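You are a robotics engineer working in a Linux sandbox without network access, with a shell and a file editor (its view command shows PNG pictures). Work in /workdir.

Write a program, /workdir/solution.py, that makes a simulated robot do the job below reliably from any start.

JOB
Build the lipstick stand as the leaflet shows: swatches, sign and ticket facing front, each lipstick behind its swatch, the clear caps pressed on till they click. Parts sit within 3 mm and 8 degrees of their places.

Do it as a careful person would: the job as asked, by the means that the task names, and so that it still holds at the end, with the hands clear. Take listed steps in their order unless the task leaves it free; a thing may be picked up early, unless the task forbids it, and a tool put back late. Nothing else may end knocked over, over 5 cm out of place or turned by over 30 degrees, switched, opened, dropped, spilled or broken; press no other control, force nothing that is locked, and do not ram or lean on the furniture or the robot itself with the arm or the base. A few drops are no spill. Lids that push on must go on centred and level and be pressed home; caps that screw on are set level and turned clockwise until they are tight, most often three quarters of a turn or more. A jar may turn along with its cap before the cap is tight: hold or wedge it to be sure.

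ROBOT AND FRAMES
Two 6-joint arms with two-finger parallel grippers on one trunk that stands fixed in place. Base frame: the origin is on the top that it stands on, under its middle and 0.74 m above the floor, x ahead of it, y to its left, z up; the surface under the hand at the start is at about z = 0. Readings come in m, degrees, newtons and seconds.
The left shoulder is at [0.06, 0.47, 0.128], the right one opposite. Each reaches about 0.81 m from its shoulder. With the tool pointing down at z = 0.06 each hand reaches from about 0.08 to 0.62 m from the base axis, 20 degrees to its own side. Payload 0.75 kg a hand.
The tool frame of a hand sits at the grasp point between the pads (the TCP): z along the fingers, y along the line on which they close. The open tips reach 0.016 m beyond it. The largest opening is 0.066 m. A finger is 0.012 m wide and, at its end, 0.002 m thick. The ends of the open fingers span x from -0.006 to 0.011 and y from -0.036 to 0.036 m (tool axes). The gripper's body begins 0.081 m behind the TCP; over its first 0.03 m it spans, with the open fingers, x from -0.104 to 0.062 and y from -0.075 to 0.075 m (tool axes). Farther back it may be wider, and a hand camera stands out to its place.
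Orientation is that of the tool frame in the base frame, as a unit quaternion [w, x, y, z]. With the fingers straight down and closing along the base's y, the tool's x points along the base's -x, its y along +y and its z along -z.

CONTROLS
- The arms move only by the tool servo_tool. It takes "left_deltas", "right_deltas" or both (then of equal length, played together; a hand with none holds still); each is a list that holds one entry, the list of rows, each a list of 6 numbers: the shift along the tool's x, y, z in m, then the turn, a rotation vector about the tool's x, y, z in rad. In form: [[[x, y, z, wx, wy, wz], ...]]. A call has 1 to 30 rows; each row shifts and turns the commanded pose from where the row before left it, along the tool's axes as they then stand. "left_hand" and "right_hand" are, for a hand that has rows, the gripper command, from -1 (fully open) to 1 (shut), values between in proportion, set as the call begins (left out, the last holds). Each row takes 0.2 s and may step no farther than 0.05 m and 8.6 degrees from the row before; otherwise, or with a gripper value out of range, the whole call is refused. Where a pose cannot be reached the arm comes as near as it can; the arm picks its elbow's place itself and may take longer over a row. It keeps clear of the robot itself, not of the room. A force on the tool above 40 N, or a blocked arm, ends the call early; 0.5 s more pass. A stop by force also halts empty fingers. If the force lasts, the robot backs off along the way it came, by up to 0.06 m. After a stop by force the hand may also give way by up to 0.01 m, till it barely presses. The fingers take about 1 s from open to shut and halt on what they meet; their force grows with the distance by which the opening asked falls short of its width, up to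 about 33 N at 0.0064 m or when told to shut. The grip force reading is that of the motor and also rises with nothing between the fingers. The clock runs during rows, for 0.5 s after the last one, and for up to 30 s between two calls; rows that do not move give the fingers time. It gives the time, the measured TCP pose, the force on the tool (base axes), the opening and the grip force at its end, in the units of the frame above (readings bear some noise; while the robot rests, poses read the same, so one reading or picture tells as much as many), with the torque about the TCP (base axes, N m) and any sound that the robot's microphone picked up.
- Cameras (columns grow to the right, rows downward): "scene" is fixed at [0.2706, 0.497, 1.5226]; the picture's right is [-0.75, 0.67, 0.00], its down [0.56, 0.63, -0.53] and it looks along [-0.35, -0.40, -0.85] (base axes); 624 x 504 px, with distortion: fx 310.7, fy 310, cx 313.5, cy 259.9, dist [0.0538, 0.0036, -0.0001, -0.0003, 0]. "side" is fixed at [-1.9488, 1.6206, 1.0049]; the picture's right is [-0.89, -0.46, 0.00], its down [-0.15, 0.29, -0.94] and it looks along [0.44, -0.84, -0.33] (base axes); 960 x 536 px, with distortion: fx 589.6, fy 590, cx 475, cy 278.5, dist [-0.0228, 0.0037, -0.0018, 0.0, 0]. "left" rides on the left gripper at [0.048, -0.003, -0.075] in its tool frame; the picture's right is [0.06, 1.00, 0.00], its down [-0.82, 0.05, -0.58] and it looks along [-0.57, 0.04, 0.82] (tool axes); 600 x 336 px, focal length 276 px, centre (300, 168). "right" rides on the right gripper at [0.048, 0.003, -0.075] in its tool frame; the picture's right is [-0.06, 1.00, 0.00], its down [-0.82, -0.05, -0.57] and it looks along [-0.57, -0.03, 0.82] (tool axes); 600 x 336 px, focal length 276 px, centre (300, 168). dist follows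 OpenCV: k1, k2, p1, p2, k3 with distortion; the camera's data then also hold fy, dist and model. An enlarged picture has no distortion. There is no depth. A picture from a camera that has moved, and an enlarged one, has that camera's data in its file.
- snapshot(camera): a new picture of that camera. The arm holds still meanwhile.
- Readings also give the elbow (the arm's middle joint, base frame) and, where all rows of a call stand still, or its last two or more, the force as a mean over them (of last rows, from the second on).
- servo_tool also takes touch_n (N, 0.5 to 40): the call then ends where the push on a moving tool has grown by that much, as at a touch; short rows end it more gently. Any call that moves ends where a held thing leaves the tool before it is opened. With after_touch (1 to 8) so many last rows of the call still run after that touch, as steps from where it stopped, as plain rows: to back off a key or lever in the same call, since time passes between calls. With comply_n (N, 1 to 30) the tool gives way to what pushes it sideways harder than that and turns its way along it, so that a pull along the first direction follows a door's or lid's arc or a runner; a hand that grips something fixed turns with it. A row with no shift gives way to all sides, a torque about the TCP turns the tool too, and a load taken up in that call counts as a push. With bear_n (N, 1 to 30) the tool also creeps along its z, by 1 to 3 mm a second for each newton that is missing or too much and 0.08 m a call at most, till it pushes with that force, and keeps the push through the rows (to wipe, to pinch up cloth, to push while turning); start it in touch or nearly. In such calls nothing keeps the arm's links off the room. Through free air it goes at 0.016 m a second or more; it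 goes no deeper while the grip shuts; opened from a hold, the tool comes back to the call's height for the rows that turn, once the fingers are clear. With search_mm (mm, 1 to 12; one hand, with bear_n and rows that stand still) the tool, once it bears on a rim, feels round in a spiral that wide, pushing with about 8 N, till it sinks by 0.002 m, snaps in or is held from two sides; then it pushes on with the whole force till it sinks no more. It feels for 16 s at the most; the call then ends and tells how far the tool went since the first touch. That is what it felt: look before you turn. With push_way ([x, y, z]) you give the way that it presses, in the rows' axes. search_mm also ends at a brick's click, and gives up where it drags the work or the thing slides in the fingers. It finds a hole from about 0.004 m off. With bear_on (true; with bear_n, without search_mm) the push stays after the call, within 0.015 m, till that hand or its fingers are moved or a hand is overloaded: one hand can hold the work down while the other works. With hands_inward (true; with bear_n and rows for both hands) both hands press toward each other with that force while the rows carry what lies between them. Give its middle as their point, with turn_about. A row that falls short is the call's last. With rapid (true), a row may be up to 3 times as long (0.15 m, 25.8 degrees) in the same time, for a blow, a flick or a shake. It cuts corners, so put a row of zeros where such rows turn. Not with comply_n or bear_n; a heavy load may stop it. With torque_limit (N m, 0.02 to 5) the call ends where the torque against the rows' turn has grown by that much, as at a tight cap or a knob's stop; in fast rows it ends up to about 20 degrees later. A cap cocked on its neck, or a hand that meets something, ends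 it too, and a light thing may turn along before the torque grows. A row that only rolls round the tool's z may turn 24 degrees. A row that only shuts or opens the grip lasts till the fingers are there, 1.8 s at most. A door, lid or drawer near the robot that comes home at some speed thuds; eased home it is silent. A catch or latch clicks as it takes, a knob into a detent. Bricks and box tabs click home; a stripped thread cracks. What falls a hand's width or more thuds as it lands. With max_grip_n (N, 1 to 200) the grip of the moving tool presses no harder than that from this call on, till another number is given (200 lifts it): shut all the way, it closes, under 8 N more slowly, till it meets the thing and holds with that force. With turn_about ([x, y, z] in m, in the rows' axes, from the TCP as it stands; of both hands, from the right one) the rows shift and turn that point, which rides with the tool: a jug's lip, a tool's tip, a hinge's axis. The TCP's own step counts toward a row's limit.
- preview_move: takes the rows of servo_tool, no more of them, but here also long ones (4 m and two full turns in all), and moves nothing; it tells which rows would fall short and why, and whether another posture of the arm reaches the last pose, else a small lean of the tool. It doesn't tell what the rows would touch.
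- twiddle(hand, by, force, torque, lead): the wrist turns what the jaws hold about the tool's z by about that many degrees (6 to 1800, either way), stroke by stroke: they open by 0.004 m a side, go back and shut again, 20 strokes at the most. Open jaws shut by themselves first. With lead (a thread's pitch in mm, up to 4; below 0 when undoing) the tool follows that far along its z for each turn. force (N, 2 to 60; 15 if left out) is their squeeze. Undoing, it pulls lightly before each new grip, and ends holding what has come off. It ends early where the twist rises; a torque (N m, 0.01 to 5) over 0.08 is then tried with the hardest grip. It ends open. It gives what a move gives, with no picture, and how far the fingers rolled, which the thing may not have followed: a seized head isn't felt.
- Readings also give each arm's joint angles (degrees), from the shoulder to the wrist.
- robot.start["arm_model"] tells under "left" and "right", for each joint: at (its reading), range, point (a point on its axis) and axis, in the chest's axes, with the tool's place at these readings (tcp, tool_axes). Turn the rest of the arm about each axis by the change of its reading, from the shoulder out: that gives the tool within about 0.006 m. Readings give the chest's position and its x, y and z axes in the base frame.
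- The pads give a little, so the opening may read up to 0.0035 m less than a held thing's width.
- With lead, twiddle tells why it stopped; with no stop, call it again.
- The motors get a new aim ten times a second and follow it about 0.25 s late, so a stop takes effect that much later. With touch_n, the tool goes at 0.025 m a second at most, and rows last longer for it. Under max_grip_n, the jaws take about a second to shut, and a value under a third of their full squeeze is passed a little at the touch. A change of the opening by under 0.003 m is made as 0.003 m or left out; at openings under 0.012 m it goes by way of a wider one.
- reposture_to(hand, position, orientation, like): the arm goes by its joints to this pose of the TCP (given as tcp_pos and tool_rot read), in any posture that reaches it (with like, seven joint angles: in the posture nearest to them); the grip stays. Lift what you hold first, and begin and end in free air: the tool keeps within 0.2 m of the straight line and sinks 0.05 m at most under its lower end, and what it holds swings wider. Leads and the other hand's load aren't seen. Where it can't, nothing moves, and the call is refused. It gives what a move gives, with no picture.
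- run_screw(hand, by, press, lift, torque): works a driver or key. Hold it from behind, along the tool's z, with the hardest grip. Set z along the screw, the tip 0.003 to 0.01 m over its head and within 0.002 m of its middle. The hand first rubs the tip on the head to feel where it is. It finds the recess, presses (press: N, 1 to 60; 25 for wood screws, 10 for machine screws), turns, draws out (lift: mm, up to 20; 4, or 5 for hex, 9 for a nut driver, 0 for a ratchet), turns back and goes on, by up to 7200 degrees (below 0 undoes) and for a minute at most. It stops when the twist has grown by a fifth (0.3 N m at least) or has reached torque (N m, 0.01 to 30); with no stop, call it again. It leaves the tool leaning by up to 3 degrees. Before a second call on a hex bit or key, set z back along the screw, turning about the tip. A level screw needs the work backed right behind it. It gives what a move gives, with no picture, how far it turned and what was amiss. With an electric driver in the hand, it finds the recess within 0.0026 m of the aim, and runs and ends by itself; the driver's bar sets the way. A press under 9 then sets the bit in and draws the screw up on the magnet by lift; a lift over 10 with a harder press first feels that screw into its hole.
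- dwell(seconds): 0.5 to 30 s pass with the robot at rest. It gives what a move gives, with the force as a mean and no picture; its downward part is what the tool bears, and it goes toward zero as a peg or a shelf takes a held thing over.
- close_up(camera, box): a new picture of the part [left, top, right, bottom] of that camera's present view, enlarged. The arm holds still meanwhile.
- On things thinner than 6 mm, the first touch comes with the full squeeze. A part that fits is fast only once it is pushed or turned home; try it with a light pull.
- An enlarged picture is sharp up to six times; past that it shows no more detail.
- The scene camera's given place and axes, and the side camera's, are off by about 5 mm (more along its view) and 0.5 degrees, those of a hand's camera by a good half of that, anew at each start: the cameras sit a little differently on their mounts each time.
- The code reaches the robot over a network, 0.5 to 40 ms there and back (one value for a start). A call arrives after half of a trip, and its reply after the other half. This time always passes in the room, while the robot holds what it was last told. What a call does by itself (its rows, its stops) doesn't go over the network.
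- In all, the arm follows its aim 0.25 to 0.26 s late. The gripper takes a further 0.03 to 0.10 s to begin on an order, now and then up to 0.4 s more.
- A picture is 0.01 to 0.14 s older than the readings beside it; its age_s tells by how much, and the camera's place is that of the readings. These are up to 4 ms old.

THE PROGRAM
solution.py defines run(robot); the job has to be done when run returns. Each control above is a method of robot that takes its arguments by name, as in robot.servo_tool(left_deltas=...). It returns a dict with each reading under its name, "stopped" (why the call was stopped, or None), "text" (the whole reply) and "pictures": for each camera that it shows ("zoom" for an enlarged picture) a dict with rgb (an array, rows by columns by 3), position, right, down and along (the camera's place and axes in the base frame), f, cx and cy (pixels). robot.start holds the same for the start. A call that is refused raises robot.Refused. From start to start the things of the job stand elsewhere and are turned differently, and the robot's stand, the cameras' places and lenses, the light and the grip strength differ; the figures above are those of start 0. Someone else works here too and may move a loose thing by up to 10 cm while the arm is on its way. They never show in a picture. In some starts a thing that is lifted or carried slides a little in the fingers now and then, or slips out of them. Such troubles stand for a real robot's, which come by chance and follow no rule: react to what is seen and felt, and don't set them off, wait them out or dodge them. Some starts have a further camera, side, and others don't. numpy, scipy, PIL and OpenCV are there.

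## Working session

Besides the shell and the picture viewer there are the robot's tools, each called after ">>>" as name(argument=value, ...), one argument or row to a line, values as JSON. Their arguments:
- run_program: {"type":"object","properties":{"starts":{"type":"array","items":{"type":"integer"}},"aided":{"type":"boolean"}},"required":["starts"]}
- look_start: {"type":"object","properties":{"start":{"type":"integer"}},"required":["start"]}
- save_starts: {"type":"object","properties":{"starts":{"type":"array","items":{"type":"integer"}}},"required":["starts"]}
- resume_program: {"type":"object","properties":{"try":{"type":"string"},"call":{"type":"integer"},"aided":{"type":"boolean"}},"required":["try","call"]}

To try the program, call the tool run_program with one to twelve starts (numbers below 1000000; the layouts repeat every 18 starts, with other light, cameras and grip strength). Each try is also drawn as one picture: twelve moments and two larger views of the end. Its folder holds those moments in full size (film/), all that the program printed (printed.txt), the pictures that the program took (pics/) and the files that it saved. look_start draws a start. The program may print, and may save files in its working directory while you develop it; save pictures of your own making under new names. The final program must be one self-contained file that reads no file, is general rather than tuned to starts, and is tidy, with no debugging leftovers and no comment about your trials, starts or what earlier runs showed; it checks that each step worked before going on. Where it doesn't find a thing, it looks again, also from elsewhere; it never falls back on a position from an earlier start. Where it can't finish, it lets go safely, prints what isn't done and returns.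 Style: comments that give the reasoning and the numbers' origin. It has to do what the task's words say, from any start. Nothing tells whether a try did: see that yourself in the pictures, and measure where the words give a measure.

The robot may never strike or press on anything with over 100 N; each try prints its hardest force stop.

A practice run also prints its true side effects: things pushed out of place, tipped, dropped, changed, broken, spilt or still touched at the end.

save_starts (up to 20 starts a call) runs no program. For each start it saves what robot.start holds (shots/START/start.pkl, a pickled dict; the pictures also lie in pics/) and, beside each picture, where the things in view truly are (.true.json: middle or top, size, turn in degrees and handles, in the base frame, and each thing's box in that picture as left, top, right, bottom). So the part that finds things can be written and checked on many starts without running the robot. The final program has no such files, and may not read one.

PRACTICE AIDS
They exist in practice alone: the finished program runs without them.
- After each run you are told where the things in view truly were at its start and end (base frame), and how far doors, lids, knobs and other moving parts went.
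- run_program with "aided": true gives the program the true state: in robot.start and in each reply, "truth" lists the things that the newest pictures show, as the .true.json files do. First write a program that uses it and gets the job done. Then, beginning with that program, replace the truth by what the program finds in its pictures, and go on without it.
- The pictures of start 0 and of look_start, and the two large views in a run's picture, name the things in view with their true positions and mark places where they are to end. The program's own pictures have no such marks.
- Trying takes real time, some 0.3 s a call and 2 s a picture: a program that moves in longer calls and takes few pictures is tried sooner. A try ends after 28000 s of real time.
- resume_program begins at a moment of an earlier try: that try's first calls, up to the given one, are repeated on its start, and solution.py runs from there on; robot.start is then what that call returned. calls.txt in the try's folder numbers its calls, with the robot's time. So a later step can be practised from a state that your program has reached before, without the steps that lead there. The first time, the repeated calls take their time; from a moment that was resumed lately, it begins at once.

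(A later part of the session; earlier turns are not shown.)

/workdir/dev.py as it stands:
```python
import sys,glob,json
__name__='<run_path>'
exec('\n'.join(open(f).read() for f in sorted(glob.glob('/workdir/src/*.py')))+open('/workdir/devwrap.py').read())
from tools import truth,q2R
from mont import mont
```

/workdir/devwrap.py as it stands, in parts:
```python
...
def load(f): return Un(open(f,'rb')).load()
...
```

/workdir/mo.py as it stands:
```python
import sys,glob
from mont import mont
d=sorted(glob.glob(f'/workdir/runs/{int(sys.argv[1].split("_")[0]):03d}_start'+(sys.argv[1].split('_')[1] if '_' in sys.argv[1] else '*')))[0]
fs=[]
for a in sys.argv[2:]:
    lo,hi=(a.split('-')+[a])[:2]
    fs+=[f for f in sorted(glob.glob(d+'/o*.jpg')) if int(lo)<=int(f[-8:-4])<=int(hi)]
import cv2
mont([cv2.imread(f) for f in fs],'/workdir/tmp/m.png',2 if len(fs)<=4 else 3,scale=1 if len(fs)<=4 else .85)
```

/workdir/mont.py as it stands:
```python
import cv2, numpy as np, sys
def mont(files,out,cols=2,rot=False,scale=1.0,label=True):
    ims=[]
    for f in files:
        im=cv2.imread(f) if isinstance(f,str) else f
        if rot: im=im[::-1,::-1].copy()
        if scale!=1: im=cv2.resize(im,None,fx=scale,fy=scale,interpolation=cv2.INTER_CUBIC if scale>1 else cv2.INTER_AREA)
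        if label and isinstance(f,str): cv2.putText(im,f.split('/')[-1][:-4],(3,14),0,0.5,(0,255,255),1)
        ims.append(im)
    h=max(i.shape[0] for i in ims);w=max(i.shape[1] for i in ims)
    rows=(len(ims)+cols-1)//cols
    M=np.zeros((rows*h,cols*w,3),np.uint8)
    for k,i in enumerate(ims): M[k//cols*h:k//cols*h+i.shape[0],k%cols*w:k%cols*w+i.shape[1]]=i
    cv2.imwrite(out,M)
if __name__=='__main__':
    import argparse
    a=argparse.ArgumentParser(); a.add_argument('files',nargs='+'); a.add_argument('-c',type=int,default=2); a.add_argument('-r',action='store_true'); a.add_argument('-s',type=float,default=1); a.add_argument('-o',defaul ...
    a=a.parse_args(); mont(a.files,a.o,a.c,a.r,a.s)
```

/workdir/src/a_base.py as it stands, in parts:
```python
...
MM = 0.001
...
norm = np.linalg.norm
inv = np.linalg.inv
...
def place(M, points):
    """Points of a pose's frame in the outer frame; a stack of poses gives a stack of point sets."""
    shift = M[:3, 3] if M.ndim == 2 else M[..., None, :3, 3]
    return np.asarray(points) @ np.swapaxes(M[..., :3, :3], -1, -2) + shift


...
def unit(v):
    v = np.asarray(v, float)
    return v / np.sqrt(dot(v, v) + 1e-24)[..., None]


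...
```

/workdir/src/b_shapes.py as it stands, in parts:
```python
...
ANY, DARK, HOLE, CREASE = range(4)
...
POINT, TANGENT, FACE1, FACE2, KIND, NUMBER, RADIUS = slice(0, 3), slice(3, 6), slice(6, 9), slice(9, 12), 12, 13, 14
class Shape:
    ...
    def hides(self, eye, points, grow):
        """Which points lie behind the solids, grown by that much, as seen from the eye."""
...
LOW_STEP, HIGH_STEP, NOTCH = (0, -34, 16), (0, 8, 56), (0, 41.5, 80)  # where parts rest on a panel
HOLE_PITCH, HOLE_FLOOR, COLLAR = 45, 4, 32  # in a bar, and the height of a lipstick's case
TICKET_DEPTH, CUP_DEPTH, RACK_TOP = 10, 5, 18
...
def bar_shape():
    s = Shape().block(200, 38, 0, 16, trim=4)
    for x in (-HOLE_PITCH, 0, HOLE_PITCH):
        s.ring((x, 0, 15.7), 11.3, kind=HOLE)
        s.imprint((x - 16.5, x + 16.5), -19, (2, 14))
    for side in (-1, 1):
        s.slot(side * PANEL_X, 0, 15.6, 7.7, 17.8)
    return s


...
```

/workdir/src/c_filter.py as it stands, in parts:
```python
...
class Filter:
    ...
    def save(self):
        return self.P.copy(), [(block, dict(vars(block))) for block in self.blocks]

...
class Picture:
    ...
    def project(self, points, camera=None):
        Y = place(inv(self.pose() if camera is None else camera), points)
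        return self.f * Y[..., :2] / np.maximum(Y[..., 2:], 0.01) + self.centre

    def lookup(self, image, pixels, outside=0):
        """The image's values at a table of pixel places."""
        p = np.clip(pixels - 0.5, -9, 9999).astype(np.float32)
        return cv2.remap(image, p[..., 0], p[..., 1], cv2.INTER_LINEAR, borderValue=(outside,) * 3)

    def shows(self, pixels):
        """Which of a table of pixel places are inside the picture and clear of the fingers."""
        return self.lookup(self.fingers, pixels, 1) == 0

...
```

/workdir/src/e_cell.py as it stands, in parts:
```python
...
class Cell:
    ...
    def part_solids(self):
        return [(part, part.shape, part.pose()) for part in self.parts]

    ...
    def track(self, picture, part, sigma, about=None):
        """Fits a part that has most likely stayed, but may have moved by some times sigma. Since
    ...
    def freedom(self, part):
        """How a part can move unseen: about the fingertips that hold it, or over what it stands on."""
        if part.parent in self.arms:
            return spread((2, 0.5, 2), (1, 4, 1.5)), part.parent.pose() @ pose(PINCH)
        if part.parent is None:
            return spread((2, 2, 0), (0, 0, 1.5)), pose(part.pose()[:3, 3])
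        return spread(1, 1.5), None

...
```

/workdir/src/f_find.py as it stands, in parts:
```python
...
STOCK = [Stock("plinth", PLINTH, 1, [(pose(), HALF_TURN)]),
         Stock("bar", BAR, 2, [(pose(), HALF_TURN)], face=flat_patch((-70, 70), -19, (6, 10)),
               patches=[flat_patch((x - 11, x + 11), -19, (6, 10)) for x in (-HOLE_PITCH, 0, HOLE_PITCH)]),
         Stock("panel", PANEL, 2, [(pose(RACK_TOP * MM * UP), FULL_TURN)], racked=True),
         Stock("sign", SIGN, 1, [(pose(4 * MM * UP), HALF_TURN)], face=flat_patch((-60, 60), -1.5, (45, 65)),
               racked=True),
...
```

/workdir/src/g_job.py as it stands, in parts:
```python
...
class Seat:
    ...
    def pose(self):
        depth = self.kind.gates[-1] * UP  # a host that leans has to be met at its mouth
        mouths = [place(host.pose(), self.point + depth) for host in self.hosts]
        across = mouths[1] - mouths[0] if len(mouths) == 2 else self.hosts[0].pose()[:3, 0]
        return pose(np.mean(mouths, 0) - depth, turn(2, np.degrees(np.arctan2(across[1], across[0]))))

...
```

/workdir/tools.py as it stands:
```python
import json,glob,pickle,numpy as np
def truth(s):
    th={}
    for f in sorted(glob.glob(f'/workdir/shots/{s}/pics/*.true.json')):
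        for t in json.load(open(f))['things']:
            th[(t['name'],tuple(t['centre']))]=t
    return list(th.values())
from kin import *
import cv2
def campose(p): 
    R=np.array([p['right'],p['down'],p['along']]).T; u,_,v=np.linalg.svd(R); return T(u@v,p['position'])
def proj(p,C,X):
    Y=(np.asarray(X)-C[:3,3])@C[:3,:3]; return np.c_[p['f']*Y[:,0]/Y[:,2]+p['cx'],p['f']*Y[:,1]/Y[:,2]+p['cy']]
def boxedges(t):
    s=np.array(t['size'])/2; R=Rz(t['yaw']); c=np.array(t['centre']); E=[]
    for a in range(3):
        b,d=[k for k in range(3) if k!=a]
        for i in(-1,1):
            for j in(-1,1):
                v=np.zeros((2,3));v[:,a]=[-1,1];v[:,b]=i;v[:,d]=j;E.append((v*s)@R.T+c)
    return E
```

```bash
cd /workdir && cat > r1.py <<'E'
from dev import *
import collections
runs=sys.argv[2:]; want=sys.argv[1]
R=[r for g in runs for d in glob.glob(f'runs/{g}*') if os.path.exists(d+'/res.pkl') for r in pickle.load(open(d+'/res.pkl','rb'))]
S={s.name:s.shape for s in STOCK}
for name in want.split(','):
    acc=collections.defaultdict(list)
    for n,held,own,nk,off,m,scale,call in R:
        if n!=name or scale<2.5: continue
        for num in np.unique(nk[:,0]):
            k=(nk[:,0]==num)
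            g=k&(m>.3)
            if k.sum()>=2: acc[num,int(nk[k][0,1]==CREASE)].append((np.median(off[g].astype(float)) if g.sum()>=2 else np.nan,g.sum()/k.sum()))
    print('==',name); e=S[name].edges
    for (num,cr),v in sorted(acc.items()):
        v=np.array(v); E=e[e[:,NUMBER]==num]
        if len(v)<8: continue
        o=v[~np.isnan(v[:,0]),0]
        if len(o)<4: o=np.array([np.nan])
        print(num,'crease' if cr else 'k%d'%E[0,KIND],(E[0,POINT]*1000).round(0),(E[-1,POINT]*1000).round(0),'r%.1f'%(E[0,RADIUS]*1000),len(v),f'found {v[:,1].mean():.2f} med {np.median(o):+.2f} iqr {np.subtract(*np.percentile(o,[75,25])):.2f}')
E
python r1.py bar,lipstick,cap 020
```

```text
== bar
0 k0 [-96. -19.   0.] [ 96. -19.   0.] r0.0 125 found 0.97 med -0.15 iqr 0.26
1 k0 [-96. -19.  16.] [ 96. -19.  16.] r0.0 43 found 0.90 med +0.00 iqr 0.24
1 crease [-96. -19.  16.] [ 96. -19.  16.] r0.0 129 found 0.92 med -0.12 iqr 0.19
3 k0 [100. -15.  16.] [100.  15.  16.] r0.0 56 found 0.80 med +0.00 iqr 0.20
4 k0 [96. 19.  0.] [-96.  19.   0.] r0.0 16 found 1.00 med +0.00 iqr 0.13
5 k0 [96. 19. 16.] [-96.  19.  16.] r0.0 154 found 0.94 med +0.00 iqr 0.20
5 crease [96. 19. 16.] [-96.  19.  16.] r0.0 15 found 0.98 med -0.13 iqr 0.11
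6 k0 [-100.   15.    0.] [-100.  -15.    0.] r0.0 12 found 0.97 med -0.19 iqr 0.33
7 k0 [-100.   15.   16.] [-100.  -15.   16.] r0.0 83 found 0.93 med +0.00 iqr 0.24
7 crease [-100.   15.   16.] [-100.  -15.   16.] r0.0 17 found 0.82 med +0.00 iqr 0.56
8 k2 [-34.   0.  16.] [-43.  11.  16.] r0.0 109 found 0.71 med +0.38 iqr 0.66
9 k2 [-45.  11.  16.] [-56.   2.  16.] r0.0 45 found 0.92 med +0.09 iqr 0.37
10 k2 [-56.   0.  16.] [-47. -11.  16.] r0.0 93 found 0.94 med -0.20 iqr 0.38
11 k2 [-45. -11.  16.] [-34.  -2.  16.] r0.0 125 found 0.81 med +0.40 iqr 0.46
12 k0 [-60. -19.   2.] [-30. -19.   2.] r0.0 93 found 0.94 med +0.00 iqr 0.00
13 k0 [-28. -19.   4.] [-28. -19.  12.] r0.0 81 found 0.71 med +0.17 iqr 0.51
14 k0 [-30. -19.  14.] [-60. -19.  14.] r0.0 96 found 0.97 med +0.00 iqr 0.12
15 k0 [-62. -19.  12.] [-62. -19.   4.] r0.0 89 found 0.39 med +0.02 iqr 0.51
16 k2 [11.  0. 16.] [ 2. 11. 16.] r0.0 112 found 0.89 med +0.00 iqr 0.39
17 k2 [ 0. 11. 16.] [-11.   2.  16.] r0.0 87 found 0.75 med +0.30 iqr 0.69
18 k2 [-11.   0.  16.] [ -2. -11.  16.] r0.0 121 found 0.82 med +0.00 iqr 0.56
19 k2 [ -0. -11.  16.] [11. -2. 16.] r0.0 107 found 0.89 med -0.00 iqr 0.35
20 k0 [-15. -19.   2.] [ 15. -19.   2.] r0.0 74 found 0.94 med +0.00 iqr 0.00
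21 k0 [ 16. -19.   4.] [ 16. -19.  12.] r0.0 70 found 0.74 med +0.00 iqr 0.26
22 k0 [ 15. -19.  14.] [-15. -19.  14.] r0.0 83 found 0.96 med +0.00 iqr 0.12
23 k0 [-16. -19.  12.] [-16. -19.   4.] r0.0 71 found 0.82 med +0.00 iqr 0.43
24 k2 [56.  0. 16.] [47. 11. 16.] r0.0 81 found 0.89 med +0.00 iqr 0.33
25 k2 [45. 11. 16.] [34.  2. 16.] r0.0 103 found 0.37 med +0.49 iqr 0.64
26 k2 [34.  0. 16.] [ 43. -11.  16.] r0.0 120 found 0.50 med +0.44 iqr 0.43
27 k2 [ 45. -11.  16.] [56. -2. 16.] r0.0 80 found 0.85 med -0.13 iqr 0.28
28 k0 [ 30. -19.   2.] [ 60. -19.   2.] r0.0 58 found 0.93 med +0.00 iqr 0.13
29 k0 [ 62. -19.   4.] [ 62. -19.  12.] r0.0 45 found 0.29 med +0.54 iqr 0.78
30 k0 [ 60. -19.  14.] [ 30. -19.  14.] r0.0 64 found 0.95 med +0.00 iqr 0.03
31 k0 [ 28. -19.  12.] [ 28. -19.   4.] r0.0 62 found 0.63 med +0.00 iqr 0.48
32 k2 [-87.  -9.  16.] [-83.  -9.  16.] r0.0 83 found 0.98 med +0.00 iqr 0.19
33 k2 [-81.  -7.  16.] [-81.   7.  16.] r0.0 88 found 0.93 med +0.00 iqr 0.27
34 k2 [-83.   9.  16.] [-87.   9.  16.] r0.0 71 found 0.98 med +0.26 iqr 0.47
35 k2 [-89.   7.  16.] [-89.  -7.  16.] r0.0 90 found 0.93 med +0.11 iqr 0.21
36 k2 [83. -9. 16.] [87. -9. 16.] r0.0 36 found 1.00 med +0.00 iqr 0.34
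37 k2 [89. -7. 16.] [89.  7. 16.] r0.0 48 found 0.93 med +0.21 iqr 0.41
38 k2 [87.  9. 16.] [83.  9. 16.] r0.0 49 found 0.96 med +0.30 iqr 0.58
39 k2 [81.  7. 16.] [81. -7. 16.] r0.0 54 found 0.92 med +0.00 iqr 0.21
== lipstick
0 k0 [0. 0. 2.] [ 0.  0. 30.] r-10.0 175 found 0.96 med +0.13 iqr 0.25
1 k0 [0. 0. 2.] [ 0.  0. 30.] r10.0 179 found 0.96 med -0.12 iqr 0.19
2 k0 [ 0.  0. 36.] [ 0.  0. 46.] r-8.0 200 found 0.99 med +0.11 iqr 0.13
3 k0 [ 0.  0. 36.] [ 0.  0. 46.] r8.0 190 found 0.97 med +0.00 iqr 0.13
4 k0 [ 0.  0. 52.] [ 0.  0. 58.] r-6.0 202 found 0.97 med +0.00 iqr 0.17
5 k0 [ 0.  0. 52.] [ 0.  0. 58.] r6.0 201 found 0.98 med +0.00 iqr 0.20
6 k0 [10.  0.  0.] [ 2. 10.  0.] r0.0 23 found 1.00 med +0.00 iqr 0.14
7 k0 [ 0. 10.  0.] [-10.   2.   0.] r0.0 108 found 1.00 med +0.13 iqr 0.17
8 k0 [-10.   0.   0.] [ -2. -10.   0.] r0.0 95 found 0.99 med +0.13 iqr 0.18
10 k0 [10.  0. 32.] [ 2. 10. 32.] r0.0 119 found 0.97 med +0.12 iqr 0.23
10 crease [10.  0. 32.] [ 2. 10. 32.] r0.0 23 found 0.68 med +0.13 iqr 0.59
11 k0 [ 0. 10. 32.] [-10.   2.  32.] r0.0 108 found 0.95 med +0.52 iqr 0.25
11 crease [ 0. 10. 32.] [-10.   2.  32.] r0.0 86 found 0.88 med +0.26 iqr 0.45
12 crease [-10.   0.  32.] [ -2. -10.  32.] r0.0 172 found 0.95 med +0.48 iqr 0.43
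13 k0 [ -0. -10.  32.] [10. -2. 32.] r0.0 127 found 0.95 med +0.12 iqr 0.24
14 k0 [ 8.  0. 48.] [ 2.  8. 48.] r0.0 177 found 0.99 med +0.13 iqr 0.22
14 crease [ 8.  0. 48.] [ 2.  8. 48.] r0.0 30 found 0.65 med +0.08 iqr 0.47
15 k0 [ 0.  8. 48.] [-8.  2. 48.] r0.0 175 found 0.95 med +0.00 iqr 0.23
15 crease [ 0.  8. 48.] [-8.  2. 48.] r0.0 27 found 0.84 med +0.00 iqr 0.32
16 crease [-8.  0. 48.] [-2. -8. 48.] r0.0 176 found 0.93 med +0.06 iqr 0.19
17 k0 [-0. -8. 48.] [ 8. -2. 48.] r0.0 194 found 0.98 med +0.12 iqr 0.20
== cap
0 k0 [0. 0. 2.] [ 0.  0. 42.] r-10.5 117 found 0.93 med +0.00 iqr 0.14
1 k0 [0. 0. 2.] [ 0.  0. 42.] r10.5 137 found 0.90 med +0.00 iqr 0.22
2 k0 [10.  0.  0.] [ 2. 10.  0.] r0.0 46 found 0.94 med +0.00 iqr 0.16
3 k0 [ 0. 10.  0.] [-10.   2.   0.] r0.0 131 found 0.81 med +0.00 iqr 0.22
4 k0 [-10.   0.   0.] [ -2. -10.   0.] r0.0 123 found 0.83 med +0.00 iqr 0.20
5 k0 [ -0. -10.   0.] [10. -2.  0.] r0.0 46 found 0.94 med +0.00 iqr 0.25
6 k0 [10.  0. 43.] [ 2. 10. 43.] r0.0 87 found 0.71 med +0.00 iqr 0.44
6 crease [10.  0. 43.] [ 2. 10. 43.] r0.0 18 found 0.70 med -0.00 iqr 0.25
7 k0 [ 0. 10. 43.] [-10.   2.  43.] r0.0 36 found 0.67 med +0.00 iqr 0.30
7 crease [ 0. 10. 43.] [-10.   2.  43.] r0.0 55 found 0.51 med +0.09 iqr 0.36
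8 k0 [-10.   0.  43.] [ -2. -10.  43.] r0.0 9 found 0.51 med +0.00 iqr 0.16
8 crease [-10.   0.  43.] [ -2. -10.  43.] r0.0 87 found 0.66 med +0.06 iqr 0.30
9 k0 [ -0. -10.  43.] [10. -2. 43.] r0.0 89 found 0.73 med -0.07 iqr 0.29
9 crease [ -0. -10.  43.] [10. -2. 43.] r0.0 9 found 0.60 med +0.14 iqr 0.42
10 k0 [0. 0. 2.] [ 0.  0. 40.] r-8.5 134 found 0.79 med +0.00 iqr 0.28
11 k0 [0. 0. 2.] [ 0.  0. 40.] r8.5 149 found 0.78 med +0.00 iqr 0.21
12 k0 [8. 0. 0.] [2. 8. 0.] r0.0 46 found 0.75 med +0.17 iqr 0.41
13 k0 [0. 8. 0.] [-8.  2.  0.] r0.0 131 found 0.70 med +0.00 iqr 0.40
14 k0 [-8.  0.  0.] [-2. -8.  0.] r0.0 121 found 0.72 med +0.00 iqr 0.32
15 k0 [-0. -8.  0.] [ 8. -2.  0.] r0.0 46 found 0.95 med +0.16 iqr 0.40
16 k0 [ 8.  0. 41.] [ 2.  8. 41.] r0.0 82 found 0.70 med +0.00 iqr 0.45
16 crease [ 8.  0. 41.] [ 2.  8. 41.] r0.0 18 found 0.60 med +0.07 iqr 0.25
17 k0 [ 0.  8. 41.] [-8.  2. 41.] r0.0 62 found 0.62 med +0.00 iqr 0.26
17 crease [ 0.  8. 41.] [-8.  2. 41.] r0.0 30 found 0.56 med +0.08 iqr 0.30
18 k0 [-8.  0. 41.] [-2. -8. 41.] r0.0 10 found 0.20 med +0.15 iqr 0.49
18 crease [-8.  0. 41.] [-2. -8. 41.] r0.0 89 found 0.55 med +0.00 iqr 0.31
19 k0 [-0. -8. 41.] [ 8. -2. 41.] r0.0 92 found 0.71 med +0.00 iqr 0.29
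19 crease [-0. -8. 41.] [ 8. -2. 41.] r0.0 9 found 0.75 med +0.11 iqr 0.27
```

```bash
cd /workdir && cat > r2.py <<'E'
"""mean rectified picture of a part's plane"""
from dev import *
def samples(name,runs='020*',limit=60,minscale=1.5):
    out=[]
    for d in sorted(glob.glob(f'runs/{runs}')):
        if not os.path.exists(d+'/res.pkl'): continue
        R=pickle.load(open(d+'/res.pkl','rb'))
        out+=[(r[6],d,r[7]) for r in R if r[0]==name and r[6]>minscale]
    out=sorted(set((d,n) for s,d,n in out))
    rng=np.random.default_rng(0); 
    for k in rng.permutation(len(out))[:limit]:
        d,n=out[k]
        try: c,p=load(f'{d}/p{n:04d}.pkl')
        except Exception as e: continue
        for part in c.parts:
            if part.name==name:
                f=c.track(p,part,*c.freedom(part))
                if f.passed and f.support>.7 and f.outline.sum()>60: yield c,p,part,f
def rect(name,o,u,v,size,res=8,**k):
    u,v,o=np.array(u,float),np.array(v,float),np.array(o,float); nrm=np.cross(u,v)
    a,b=np.meshgrid((np.arange(size[0]*res)+.5)/res,(np.arange(size[1]*res)[::-1]+.5)/res)
    P=(o+a[...,None]*u+b[...,None]*v)*MM; S=0;W=1e-9
    for c,p,part,f in samples(name,**k):
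        M=part.pose(); X=place(M,P.reshape(-1,3)); eye=p.pose()[:3,3]
        s=eye-X; cos=unit(s)@(M[:3,:3]@nrm)
        px=p.project(X).reshape(*a.shape,2)
        w=p.shows(px)*(np.maximum(cos,0)*p.f/norm(s,axis=1)/1000).reshape(a.shape)**2
        Xs=X.reshape(*a.shape,3)[::4,::4]; hid=np.zeros(Xs.shape[:2],bool)
        for ow,sh,N in c.part_solids()+p.fixed_solids:
            if ow is not part and not sh.clear: hid|=sh.hides(place(inv(N),eye),place(inv(N),Xs.reshape(-1,3)),MM).reshape(hid.shape)
        w=w*(1-cv2.resize(hid.astype('f4'),a.shape[::-1]))
        im=p.lookup(p.rgb,px); S=S+im*w[...,None]; W=W+w
    return S/W[...,None]
if sys.argv[1:]==['bar']:
    im=rect('bar',(-105,-24,16),(1,0,0),(0,1,0),(210,48),6,limit=70)
    im2=rect('bar',(-105,-19,-4),(1,0,0),(0,0,1),(210,24),6,limit=70)
    cv2.imwrite('tmp/m.png',np.vstack([im,im2])[...,::-1].clip(0,255)**.8*3)
    np.savez('tmp/bar.npz',im=im,im2=im2)
E
time python r2.py bar
```

```text
[ WARN:0@35.309] global loadsave.cpp:1063 imwrite_ Unsupported depth image for selected encoder is fallbacked to CV_8U.

real	0m35.530s
user	1m5.607s
sys	0m0.598s
```

View /workdir/tmp/m.png

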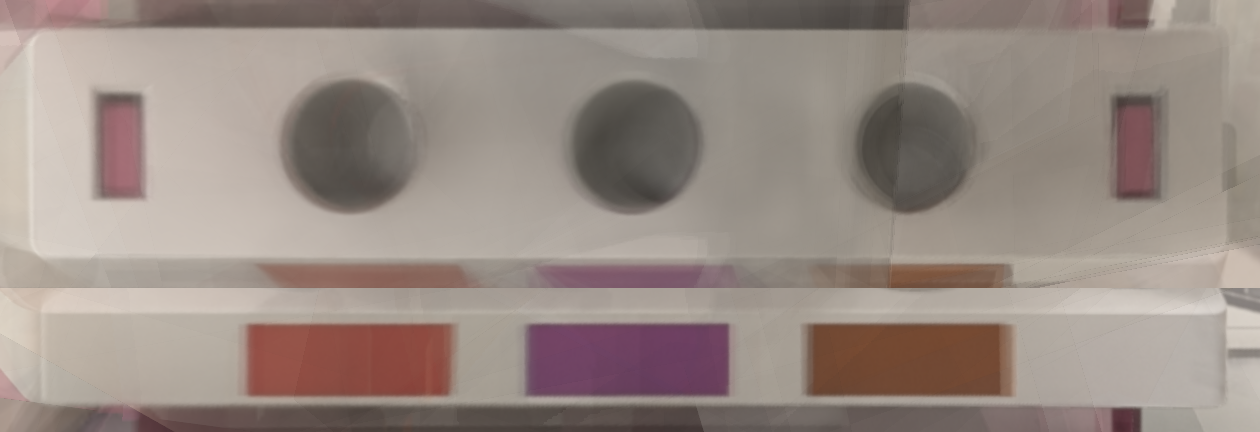

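```bash
cd /workdir && cp -r src old/src_ctx6a && sed -i 's/HOLE_PITCH, HOLE_FLOOR, COLLAR = 45, 4, 32/HOLE_PITCH, HOLE_FLOOR, COLLAR = 46.7, 4, 32/; s/s.imprint((x - 16.5, x + 16.5), -19, (2, 14))/s.imprint((x - 17, x + 17), -19, (2, 14))/' src/b_shapes.py && cat >> r2.py <<'E'
def show(ims):
    w=max(i.shape[1] for i in ims)
    cv2.imwrite('tmp/m.png',(np.vstack([np.pad(i,((0,4),(0,w-i.shape[1]),(0,0))) for i in ims])[...,::-1].clip(0,255)**.7*5.2).clip(0,255).astype('u1'))
if sys.argv[1:]==['plinth']:
    im=rect('plinth',(-115,-90,22),(1,0,0),(0,1,0),(230,180),5,limit=150,minscale=1.2); show([im]); np.save('tmp/plinth.npy',im)
if sys.argv[1:]==['panel']:
    im=rect('panel',(3,-60,-20),(0,1,0),(0,0,1),(120,135),7,limit=150,minscale=1.2); show([im]); np.save('tmp/panel.npy',im)
if sys.argv[1:]==['sign']:
    im=rect('sign',(-105,-1.5,-5),(1,0,0),(0,0,1),(210,95),6,limit=100,minscale=1.2); show([im]); np.save('tmp/sign.npy',im)
E
python r2.py plinth; python r1.py plinth,panel,sign 020
```

```text
== plinth
5 k1 [104.  85.  22.] [-104.   85.   22.] r0.0 14 found 0.96 med +0.09 iqr 0.31
12 k2 [-56. -58.  22.] [-71. -40.  22.] r0.0 9 found 0.81 med -0.30 iqr 0.16
13 k2 [-75. -40.  22.] [-93. -55.  22.] r0.0 10 found 0.99 med -0.15 iqr 0.16
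== panel
0 k0 [ -3. -54.   0.] [ -3. -42.   0.] r0.0 22 found 1.00 med +0.00 iqr 0.05
1 k0 [  3. -54.   0.] [  3. -42.   0.] r0.0 10 found 1.00 med +0.00 iqr 0.28
2 k0 [ -2. -55.   0.] [  2. -55.   0.] r0.0 16 found 1.00 med -0.14 iqr 0.17
3 k0 [ -3. -40.  -2.] [ -3. -40. -12.] r0.0 8 found 1.00 med +0.00 iqr 0.06
6 k0 [  3. -38. -14.] [  3.  38. -14.] r0.0 8 found 1.00 med -0.08 iqr 0.19
7 k0 [ -2. -40. -14.] [  2. -40. -14.] r0.0 9 found 1.00 med -0.59 iqr 0.25
9 k0 [  3.  40. -12.] [ 3. 40. -2.] r0.0 10 found 0.99 med +0.00 iqr 0.07
11 k0 [-3. 42.  0.] [-3. 54.  0.] r0.0 23 found 1.00 med +0.00 iqr 0.14
12 k0 [ 3. 42.  0.] [ 3. 54.  0.] r0.0 11 found 0.91 med -0.17 iqr 0.24
13 k0 [-3. 55.  2.] [ -3.  55. 108.] r0.0 78 found 0.98 med +0.00 iqr 0.15
13 crease [-3. 55.  2.] [ -3.  55. 108.] r0.0 10 found 0.92 med +0.04 iqr 0.19
14 k0 [ 3. 55.  2.] [  3.  55. 108.] r0.0 28 found 0.92 med -0.15 iqr 0.28
16 k0 [ -3.  54. 110.] [ -3.  45. 110.] r0.0 14 found 0.97 med +0.00 iqr 0.15
16 crease [ -3.  54. 110.] [ -3.  45. 110.] r0.0 68 found 0.95 med +0.00 iqr 0.25
17 k0 [  3.  54. 110.] [  3.  45. 110.] r0.0 70 found 0.99 med -0.09 iqr 0.14
17 crease [  3.  54. 110.] [  3.  45. 110.] r0.0 11 found 0.85 med +0.00 iqr 0.22
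18 k0 [ -2.  55. 110.] [  2.  55. 110.] r0.0 53 found 1.00 med +0.00 iqr 0.10
18 crease [ -2.  55. 110.] [  2.  55. 110.] r0.0 10 found 0.90 med +0.12 iqr 0.49
19 k0 [ -3.  44. 108.] [-3. 44. 92.] r0.0 26 found 0.95 med -0.10 iqr 0.16
19 crease [ -3.  44. 108.] [-3. 44. 92.] r0.0 52 found 0.99 med -0.04 iqr 0.27
20 crease [  3.  44. 108.] [ 3. 44. 92.] r0.0 9 found 0.99 med +0.00 iqr 0.15
21 k0 [ -2.  44. 110.] [  2.  44. 110.] r0.0 23 found 0.97 med -0.11 iqr 0.14
21 crease [ -2.  44. 110.] [  2.  44. 110.] r0.0 59 found 0.93 med +0.10 iqr 0.32
22 crease [-3. 42. 90.] [-3. 41. 90.] r0.0 74 found 0.93 med -0.22 iqr 0.49
23 crease [ 3. 42. 90.] [ 3. 41. 90.] r0.0 14 found 0.96 med +0.00 iqr 0.15
24 k0 [-3. 39. 92.] [ -3.  39. 108.] r0.0 61 found 0.77 med +0.53 iqr 0.40
24 crease [-3. 39. 92.] [ -3.  39. 108.] r0.0 14 found 0.89 med +0.08 iqr 0.94
25 k0 [ 3. 39. 92.] [  3.  39. 108.] r0.0 9 found 0.81 med +0.14 iqr 0.33
26 k0 [ -3.  38. 110.] [ -3.  30. 110.] r0.0 13 found 0.97 med +0.00 iqr 0.13
26 crease [ -3.  38. 110.] [ -3.  30. 110.] r0.0 70 found 0.93 med -0.08 iqr 0.31
27 k0 [  3.  38. 110.] [  3.  30. 110.] r0.0 73 found 0.99 med -0.08 iqr 0.14
27 crease [  3.  38. 110.] [  3.  30. 110.] r0.0 11 found 0.95 med +0.00 iqr 0.51
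28 k0 [ -2.  39. 110.] [  2.  39. 110.] r0.0 71 found 0.97 med +0.00 iqr 0.16
28 crease [ -2.  39. 110.] [  2.  39. 110.] r0.0 12 found 0.92 med -0.21 iqr 0.19
29 k0 [ -3.  29. 108.] [-3. 29. 58.] r0.0 78 found 0.98 med +0.00 iqr 0.12
29 crease [ -3.  29. 108.] [-3. 29. 58.] r0.0 22 found 0.94 med -0.17 iqr 0.06
30 k0 [  3.  29. 108.] [ 3. 29. 58.] r0.0 29 found 0.97 med +0.00 iqr 0.24
30 crease [  3.  29. 108.] [ 3. 29. 58.] r0.0 17 found 0.80 med +0.00 iqr 0.10
31 k0 [ -2.  29. 110.] [  2.  29. 110.] r0.0 44 found 1.00 med +0.00 iqr 0.13
31 crease [ -2.  29. 110.] [  2.  29. 110.] r0.0 27 found 0.96 med +0.00 iqr 0.42
32 k0 [-3. 28. 56.] [-3. 18. 56.] r0.0 12 found 1.00 med -0.14 iqr 0.24
32 crease [-3. 28. 56.] [-3. 18. 56.] r0.0 69 found 0.98 med -0.21 iqr 0.42
33 k0 [ 3. 28. 56.] [ 3. 18. 56.] r0.0 61 found 0.97 med -0.12 iqr 0.19
33 crease [ 3. 28. 56.] [ 3. 18. 56.] r0.0 10 found 0.88 med +0.00 iqr 0.27
34 k0 [-3. 16. 58.] [-3. 16. 69.] r0.0 11 found 0.92 med -0.18 iqr 0.03
34 crease [-3. 16. 58.] [-3. 16. 69.] r0.0 58 found 0.97 med -0.10 iqr 0.20
35 k0 [ 3. 16. 58.] [ 3. 16. 69.] r0.0 69 found 0.96 med -0.21 iqr 0.18
36 crease [-3. 14. 70.] [-3.  2. 70.] r0.0 67 found 0.96 med -0.21 iqr 0.49
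37 k0 [ 3. 14. 70.] [ 3.  2. 70.] r0.0 68 found 0.97 med +0.13 iqr 0.24
38 k0 [-2. 16. 70.] [ 2. 16. 70.] r0.0 8 found 0.88 med +0.00 iqr 0.07
38 crease [-2. 16. 70.] [ 2. 16. 70.] r0.0 59 found 0.94 med +0.15 iqr 0.10
39 k0 [-3.  0. 69.] [-3.  0. 58.] r0.0 63 found 0.95 med -0.11 iqr 0.17
39 crease [-3.  0. 69.] [-3.  0. 58.] r0.0 14 found 0.93 med -0.17 iqr 0.15
40 k0 [ 3.  0. 69.] [ 3.  0. 58.] r0.0 15 found 0.95 med +0.00 iqr 0.16
40 crease [ 3.  0. 69.] [ 3.  0. 58.] r0.0 8 found 0.85 med +0.00 iqr 0.13
41 k0 [-2.  0. 70.] [ 2.  0. 70.] r0.0 54 found 0.99 med -0.10 iqr 0.12
41 crease [-2.  0. 70.] [ 2.  0. 70.] r0.0 14 found 0.88 med -0.14 iqr 0.85
42 k0 [-3. -2. 56.] [ -3. -12.  56.] r0.0 11 found 1.00 med +0.00 iqr 0.14
42 crease [-3. -2. 56.] [ -3. -12.  56.] r0.0 70 found 0.98 med -0.20 iqr 0.45
43 k0 [ 3. -2. 56.] [  3. -12.  56.] r0.0 73 found 0.98 med -0.14 iqr 0.21
43 crease [ 3. -2. 56.] [  3. -12.  56.] r0.0 10 found 0.90 med -0.07 iqr 0.26
44 k0 [ -3. -13.  54.] [ -3. -13.  18.] r0.0 58 found 0.95 med -0.12 iqr 0.14
44 crease [ -3. -13.  54.] [ -3. -13.  18.] r0.0 20 found 0.95 med -0.16 iqr 0.09
45 k0 [  3. -13.  54.] [  3. -13.  18.] r0.0 24 found 0.97 med +0.00 iqr 0.05
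45 crease [  3. -13.  54.] [  3. -13.  18.] r0.0 8 found 0.98 med +0.00 iqr 0.31
46 k0 [ -2. -13.  56.] [  2. -13.  56.] r0.0 52 found 0.98 med +0.00 iqr 0.11
46 crease [ -2. -13.  56.] [  2. -13.  56.] r0.0 27 found 0.96 med +0.00 iqr 0.26
47 k0 [ -3. -14.  16.] [ -3. -24.  16.] r0.0 11 found 0.97 med -0.14 iqr 0.25
47 crease [ -3. -14.  16.] [ -3. -24.  16.] r0.0 39 found 1.00 med -0.13 iqr 0.38
48 k0 [  3. -14.  16.] [  3. -24.  16.] r0.0 35 found 1.00 med -0.13 iqr 0.24
48 crease [  3. -14.  16.] [  3. -24.  16.] r0.0 10 found 1.00 med -0.08 iqr 0.16
49 k0 [ -3. -26.  18.] [ -3. -26.  29.] r0.0 8 found 0.96 med -0.15 iqr 0.17
49 crease [ -3. -26.  18.] [ -3. -26.  29.] r0.0 35 found 0.96 med +0.00 iqr 0.14
50 k0 [  3. -26.  18.] [  3. -26.  29.] r0.0 42 found 0.99 med -0.29 iqr 0.25
51 k0 [ -3. -28.  30.] [ -3. -40.  30.] r0.0 11 found 0.92 med +0.17 iqr 0.15
51 crease [ -3. -28.  30.] [ -3. -40.  30.] r0.0 39 found 0.99 med -0.14 iqr 0.37
52 k0 [  3. -28.  30.] [  3. -40.  30.] r0.0 42 found 0.96 med +0.03 iqr 0.17
52 crease [  3. -28.  30.] [  3. -40.  30.] r0.0 10 found 0.90 med -0.17 iqr 0.42
53 k0 [ -2. -26.  30.] [  2. -26.  30.] r0.0 13 found 0.97 med -0.32 iqr 0.19
53 crease [ -2. -26.  30.] [  2. -26.  30.] r0.0 37 found 0.95 med +0.19 iqr 0.19
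54 k0 [ -3. -42.  29.] [ -3. -42.  18.] r0.0 39 found 0.96 med -0.13 iqr 0.23
54 crease [ -3. -42.  29.] [ -3. -42.  18.] r0.0 9 found 0.97 med -0.29 iqr 0.33
55 k0 [  3. -42.  29.] [  3. -42.  18.] r0.0 12 found 1.00 med -0.07 iqr 0.16
56 k0 [ -2. -42.  30.] [  2. -42.  30.] r0.0 34 found 1.00 med -0.12 iqr 0.13
56 crease [ -2. -42.  30.] [  2. -42.  30.] r0.0 12 found 0.92 med +0.63 iqr 0.20
57 k0 [ -3. -44.  16.] [ -3. -54.  16.] r0.0 11 found 1.00 med -0.17 iqr 0.13
57 crease [ -3. -44.  16.] [ -3. -54.  16.] r0.0 39 found 0.99 med -0.16 iqr 0.45
58 k0 [  3. -44.  16.] [  3. -54.  16.] r0.0 37 found 1.00 med -0.06 iqr 0.14
58 crease [  3. -44.  16.] [  3. -54.  16.] r0.0 10 found 1.00 med +0.00 iqr 0.15
59 k0 [ -3. -55.  14.] [ -3. -55.   2.] r0.0 36 found 0.98 med +0.00 iqr 0.17
59 crease [ -3. -55.  14.] [ -3. -55.   2.] r0.0 9 found 1.00 med -0.15 iqr 0.25
60 k0 [  3. -55.  14.] [  3. -55.   2.] r0.0 12 found 1.00 med +0.00 iqr 0.16
61 k0 [ -2. -55.  16.] [  2. -55.  16.] r0.0 35 found 0.99 med +0.00 iqr 0.14
61 crease [ -2. -55.  16.] [  2. -55.  16.] r0.0 16 found 0.92 med +0.15 iqr 0.17
== sign
3 k0 [-96.  -2.  85.] [96. -2. 85.] r0.0 15 found 0.91 med +0.00 iqr 0.12
3 crease [-96.  -2.  85.] [96. -2. 85.] r0.0 8 found 0.79 med +0.00 iqr 0.00
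4 k0 [-96.   2.  85.] [96.  2. 85.] r0.0 19 found 0.99 med +0.00 iqr 0.18
8 k0 [97. -0. 85.] [97.  0. 85.] r0.0 15 found 0.93 med +0.00 iqr 0.00
14 k0 [100.  -0.   0.] [100.   0.   0.] r0.0 8 found 0.88 med +0.00 iqr 0.07
22 k0 [80. -2.  0.] [-80.  -2.   0.] r0.0 17 found 0.99 med +0.00 iqr 0.00
28 k0 [-83.  -2.  10.] [-87.  -2.  10.] r0.0 12 found 0.97 med +0.15 iqr 0.16
32 k0 [-90.  -2.   0.] [-98.  -2.   0.] r0.0 12 found 1.00 med +0.00 iqr 0.00
35 k0 [-100.   -2.    2.] [-100.   -2.   80.] r0.0 8 found 0.96 med +0.07 iqr 0.15
38 k0 [-94.  -2.  29.] [94. -2. 29.] r0.0 17 found 0.97 med -0.15 iqr 0.12
40 k0 [94. -2. 82.] [-94.  -2.  82.] r0.0 9 found 0.83 med -0.13 iqr 0.01
41 k0 [-96.  -2.  81.] [-96.  -2.  30.] r0.0 12 found 0.93 med -0.07 iqr 0.49
```

View /workdir/tmp/m.png

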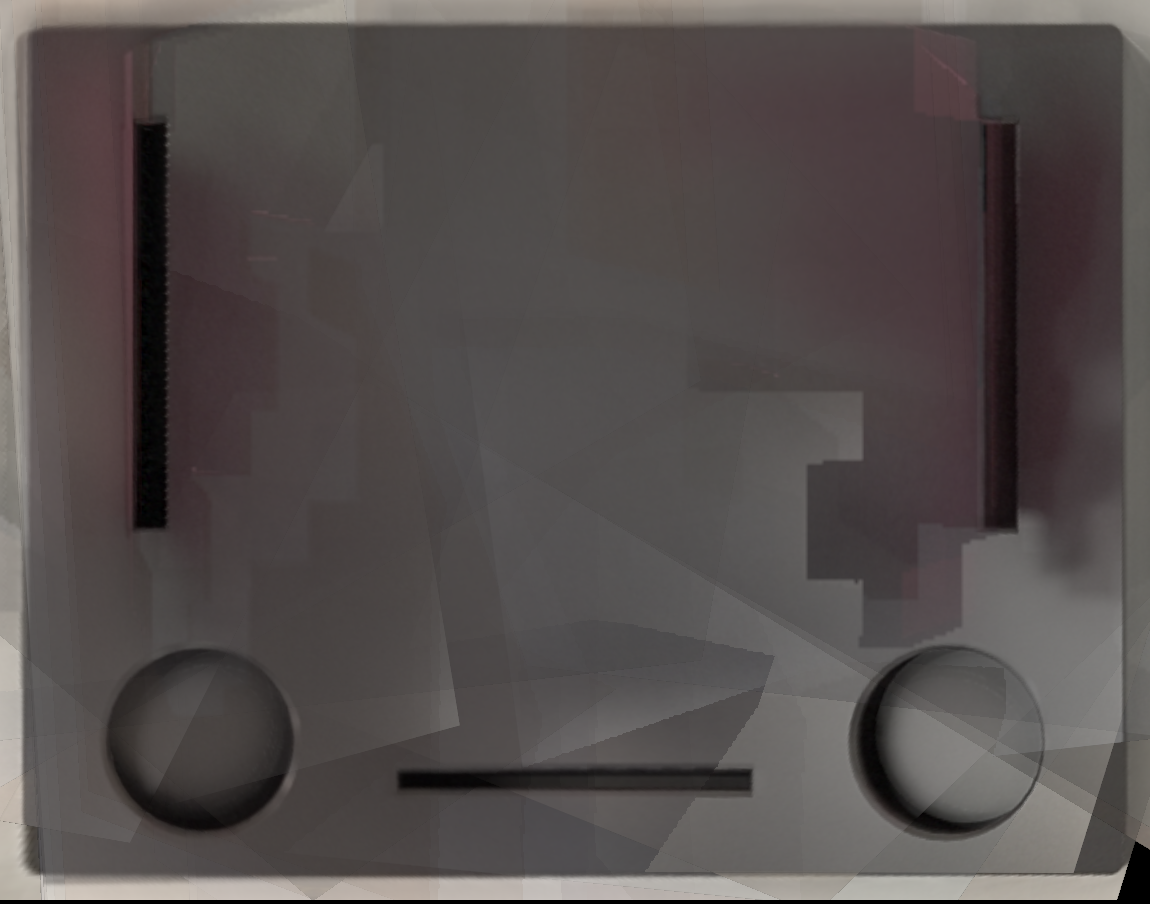

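```bash
cd /workdir && awk '/STEP 5 /{p=1} p{print} /\[363 /{exit}' runs/020_start7/log.txt | cut -c1-175 | head -90; python mo.py 20_7 315-332
```

```text
[298 536s] STEP 5 back left lipstick
[298 536s] read lipstick [-0.23 -0.83 -1.36] -0->-0
[298 536s] read lipstick [-0.47 -0.67 -0.86] -1->-1
[298 536s] read lipstick [-0.63 -1.5  -1.48] 0->0
[298 536s] read lipstick [-0.94 -1.37 -0.82] 0->0
[298 536s] read lipstick [-1.18 -1.43 -1.53] 2->2
[298 536s] read lipstick [-0.5  -1.06 -0.84] 0->0
[298 536s] choose lipstick [ 243.26 -254.92    0.02] right toolz [ 0.17  0.   -0.98] toolx [-0.98  0.   -0.17] w=20 spin -60 t=0.2
[299 537s] grip right 38.0 -> 38.1 0.2
[300 541s] follow_chain right 10 dq [-0.07 -0.21  0.26 -0.09 -0.19  0.1 ] mm [ 0.11 -0.98 -0.09] F [0.7, 1.4, 2.9] w=38.1
[301 541s]   track right f=638 lipstick True 0.99 n=84 z=1.3 [-0.56  0.42  0.28  0.08  0.07  0.01]
[302 542s] slide right 4 dq [-0.03  0.06 -0.24  0.09  0.41  0.07] mm [0.02 0.01 0.77] F [-0.9, 0.6, 3.2] w=38.1
[302 542s] settle right 0 calls [0.04 0.12 0.85 0.08 0.06 0.79]
[303 542s]   track right f=486 lipstick True 0.99 n=85 z=1.0 [-0.26  0.05  0.1   0.03  0.02  0.01]
[304 544s] slide right 5 dq [-0.03 -0.17  0.14 -0.08 -0.09  0.06] mm [ 0.09 -0.49  0.32] F [0.2, 0.2, 2.9] w=38.1
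[304 544s] settle right 0 calls [ 0.15 -0.38  0.34  0.15 -0.38  0.39]
[305 545s] grip right 0.0 -> 19.6 31.0
[306 547s] slide right 6 dq [ 0.09  0.19 -0.07  0.19  0.21 -0.14] mm [-1.07  0.09 -0.68] F [0.3, 0.8, -4.8] w=19.6
[307 548s] grip left 66.0 -> 66.1 0.0
[308 555s] follow_chain left 29 dq [ 0.11  0.22 -0.58  0.1   0.11  0.28] mm [1.81 0.71 2.08] F [6.4, 0.4, 3.3] w=66.1
[309 561s] follow_chain right 26 dq [-0.01 -0.24  0.69 -0.08 -0.78 -0.01] mm [ 0.28  0.03 -1.34] F [-0.2, -0.1, 2.3] w=19.6
[310 562s] slide right 2 dq [-0.11  0.04  0.06  0.23 -0.05 -0.31] mm [ 0.2  -0.19 -0.76] F [0.1, 0.0, 2.8] w=19.6
[311 562s]   track right f=276 bar True 0.75 n=202 z=1.3 [ 0.38 -0.25 -0.84 -0.08 -0.19 -0.03]
[311 562s]   track right f=276 lipstick True 0.96 n=47 z=1.0 [-0.51 -0.04  0.57  0.31  0.16 -0.01]
[312 564s] slide right 2 dq [ 0.03  0.01 -0.76  0.04  0.62 -0.15] mm [0.   0.83 3.93] F [1.4, 2.7, 2.1] w=19.6
[324 572s] settle right 12 calls [-0.08  0.69  2.42]
[325 574s] peck right 3 dq [-0.04  0.18  0.03  0.06 -0.19 -0.03] mm [ 0.3   0.44 -1.81] F [-1.3, -2.3, 2.3] w=19.6
[325 574s] PECK True
[326 575s] slide right 4 dq [ 0.07 -0.22 -0.07 -0.07 -0.04 -0.14] mm [-0.24  0.63  2.5 ] F [5.4, 11.4, 2.4] w=19.6
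[327 576s] press 3 dq [-0.05  0.06 -0.1   0.04  0.2   0.04] mm [ 0.13 -0.46 -0.08] F [-1.3, -5.9, 7.7] w=19.6
[328 576s]   track right f=345 bar True 0.76 n=116 z=1.2 [ 0.4   0.05  0.5  -0.4  -1.2  -0.89]
[328 576s]   track right f=345 lipstick True 0.95 n=22 z=0.6 [-0.12 -0.01  0.25 -0.   -0.1  -0.01]
[328 576s] seat error lipstick 0.81 1.99 0.3
[328 576s] HOME True
[330 578s] grip right 30.6 -> 30.5 0.1
[331 580s] slide right 7 dq [ 0.04  0.12  0.   -0.15  0.02 -0.14] mm [ 0.15  0.   -1.  ] F [1.4, 2.6, -4.0] w=30.5
[332 580s]   track right f=477 bar True 0.78 n=200 z=1.1 [ 0.25 -0.25 -0.23 -0.17 -0.16  0.04]
[332 580s]   track right f=477 lipstick True 0.98 n=61 z=1.1 [-0.13 -0.17  0.83 -0.19  0.38  0.01]
[332 580s] seat error lipstick 1.53 3.42 0.3
[332 580s] TROUBLE back left lipstick the back left lipstick doesn't sit right
[333 581s] grip right 30.5 -> 30.5 0.1
[334 583s] slide right 5 dq [ 0.01  0.32 -0.48 -0.09  0.37 -0.06] mm [ 0.35  0.34 -0.27] F [-3.0, -10.9, -2.9] w=30.5
[334 583s] choose lipstick [266.72   4.7   85.28] right toolz [ 0.34  0.   -0.94] toolx [-0.94  0.   -0.34] w=20 spin 15 t=0.2
[335 584s] grip right 38.0 -> 38.6 0.1
[336 586s] follow_chain right 9 dq [-0.02  0.06 -0.13  0.03  0.36  0.04] mm [-0.03 -0.69 -0.07] F [3.6, 11.3, 1.4] w=38.6
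[337 586s]   track right f=564 lipstick True 1.00 n=59 z=1.4 [-0.24 -0.52 -0.32  0.05  0.04  0.04]
[338 588s] slide right 4 dq [-0.16  0.13 -0.05  0.1   0.2   0.04] mm [ 0.93 -0.89 -1.12] F [0.0, 0.0, 3.0] w=38.6
[340 589s] settle right 2 calls [-0.42 -0.34  0.82 -0.41 -0.34  0.75]
[341 589s]   track right f=438 lipstick True 1.00 n=60 z=1.3 [-0.28  0.2  -0.38 -0.   -0.01  0.06]
[342 591s] slide right 5 dq [ 0.14  0.05 -0.11 -0.16  0.02  0.06] mm [-0.6   0.79  0.32] F [-0.4, 1.6, 2.5] w=38.6
[343 592s] settle right 1 calls [-0.62 -0.17  0.07 -0.62 -0.17  0.02]
[344 593s] grip right 0.0 -> 19.3 31.0
[345 595s] slide right 6 dq [ 0.03  0.03 -0.04  0.09 -0.18 -0.14] mm [-0.33  0.96  0.12] F [0.0, 1.4, -3.8] w=19.3
[346 596s] follow_chain right 2 dq [-0.    0.34 -0.62  0.15  0.26 -0.29] mm [0.23 1.79 0.44] F [-0.5, 0.8, 2.2] w=19.3
[347 597s] slide right 2 dq [ 0.04 -0.05  0.36 -0.1  -0.38 -0.03] mm [-0.25 -0.14 -1.28] F [-0.3, 0.1, 3.3] w=19.3
[348 597s]   track right f=276 bar True 0.78 n=127 z=1.8 [-0.14 -0.5   0.17  0.05  0.08  0.1 ]
[348 597s]   track right f=276 lipstick True 0.98 n=57 z=0.6 [ 0.24  0.47 -0.17  0.3  -0.56  0.03]
[349 598s] slide right 1 dq [ 0.04 -0.28  0.26 -0.09 -0.62  0.33] mm [0.01 1.03 1.62] F [0.2, 0.6, 2.4] w=19.3
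[355 602s] settle right 6 calls [-0.36 -0.41 -1.27]
[356 604s] peck right 3 dq [-0.03 -0.17  0.01  0.26  0.05 -0.05] mm [-0.52 -0.09  1.28] F [-1.1, -3.3, 0.5] w=19.3
[356 604s] PECK True
[357 605s] slide right 5 dq [ 0.08 -0.2  -0.34  0.18  0.09 -0.13] mm [-0.69  1.59  3.71] F [-0.1, 2.8, 9.9] w=19.3
[358 606s] press 3 dq [-0.02  0.05 -0.13 -0.01  0.32 -0.06] mm [ 0.15 -0.75  0.02] F [-0.4, -1.8, 8.8] w=19.3
[359 606s]   track right f=338 bar True 0.78 n=91 z=2.6 [-0.53  0.4   0.59 -0.04  0.1  -0.05]
[359 606s]   track right f=338 lipstick True 0.97 n=34 z=0.8 [-0.15 -0.01  0.14  0.04 -0.07 -0.05]
[359 606s] seat error lipstick 0.87 2.13 0.1
[359 606s] HOME True
[361 608s] grip right 30.3 -> 30.5 0.1
[362 610s] slide right 7 dq [-0.01 -0.23  0.29  0.08 -0.22 -0.16] mm [-0.39 -0.45  0.43] F [1.5, 2.9, -4.2] w=30.5
[363 610s]   track right f=503 bar True 0.87 n=149 z=0.9 [ 0.22  0.15 -0.11 -0.06 -0.14 -0.03]
```

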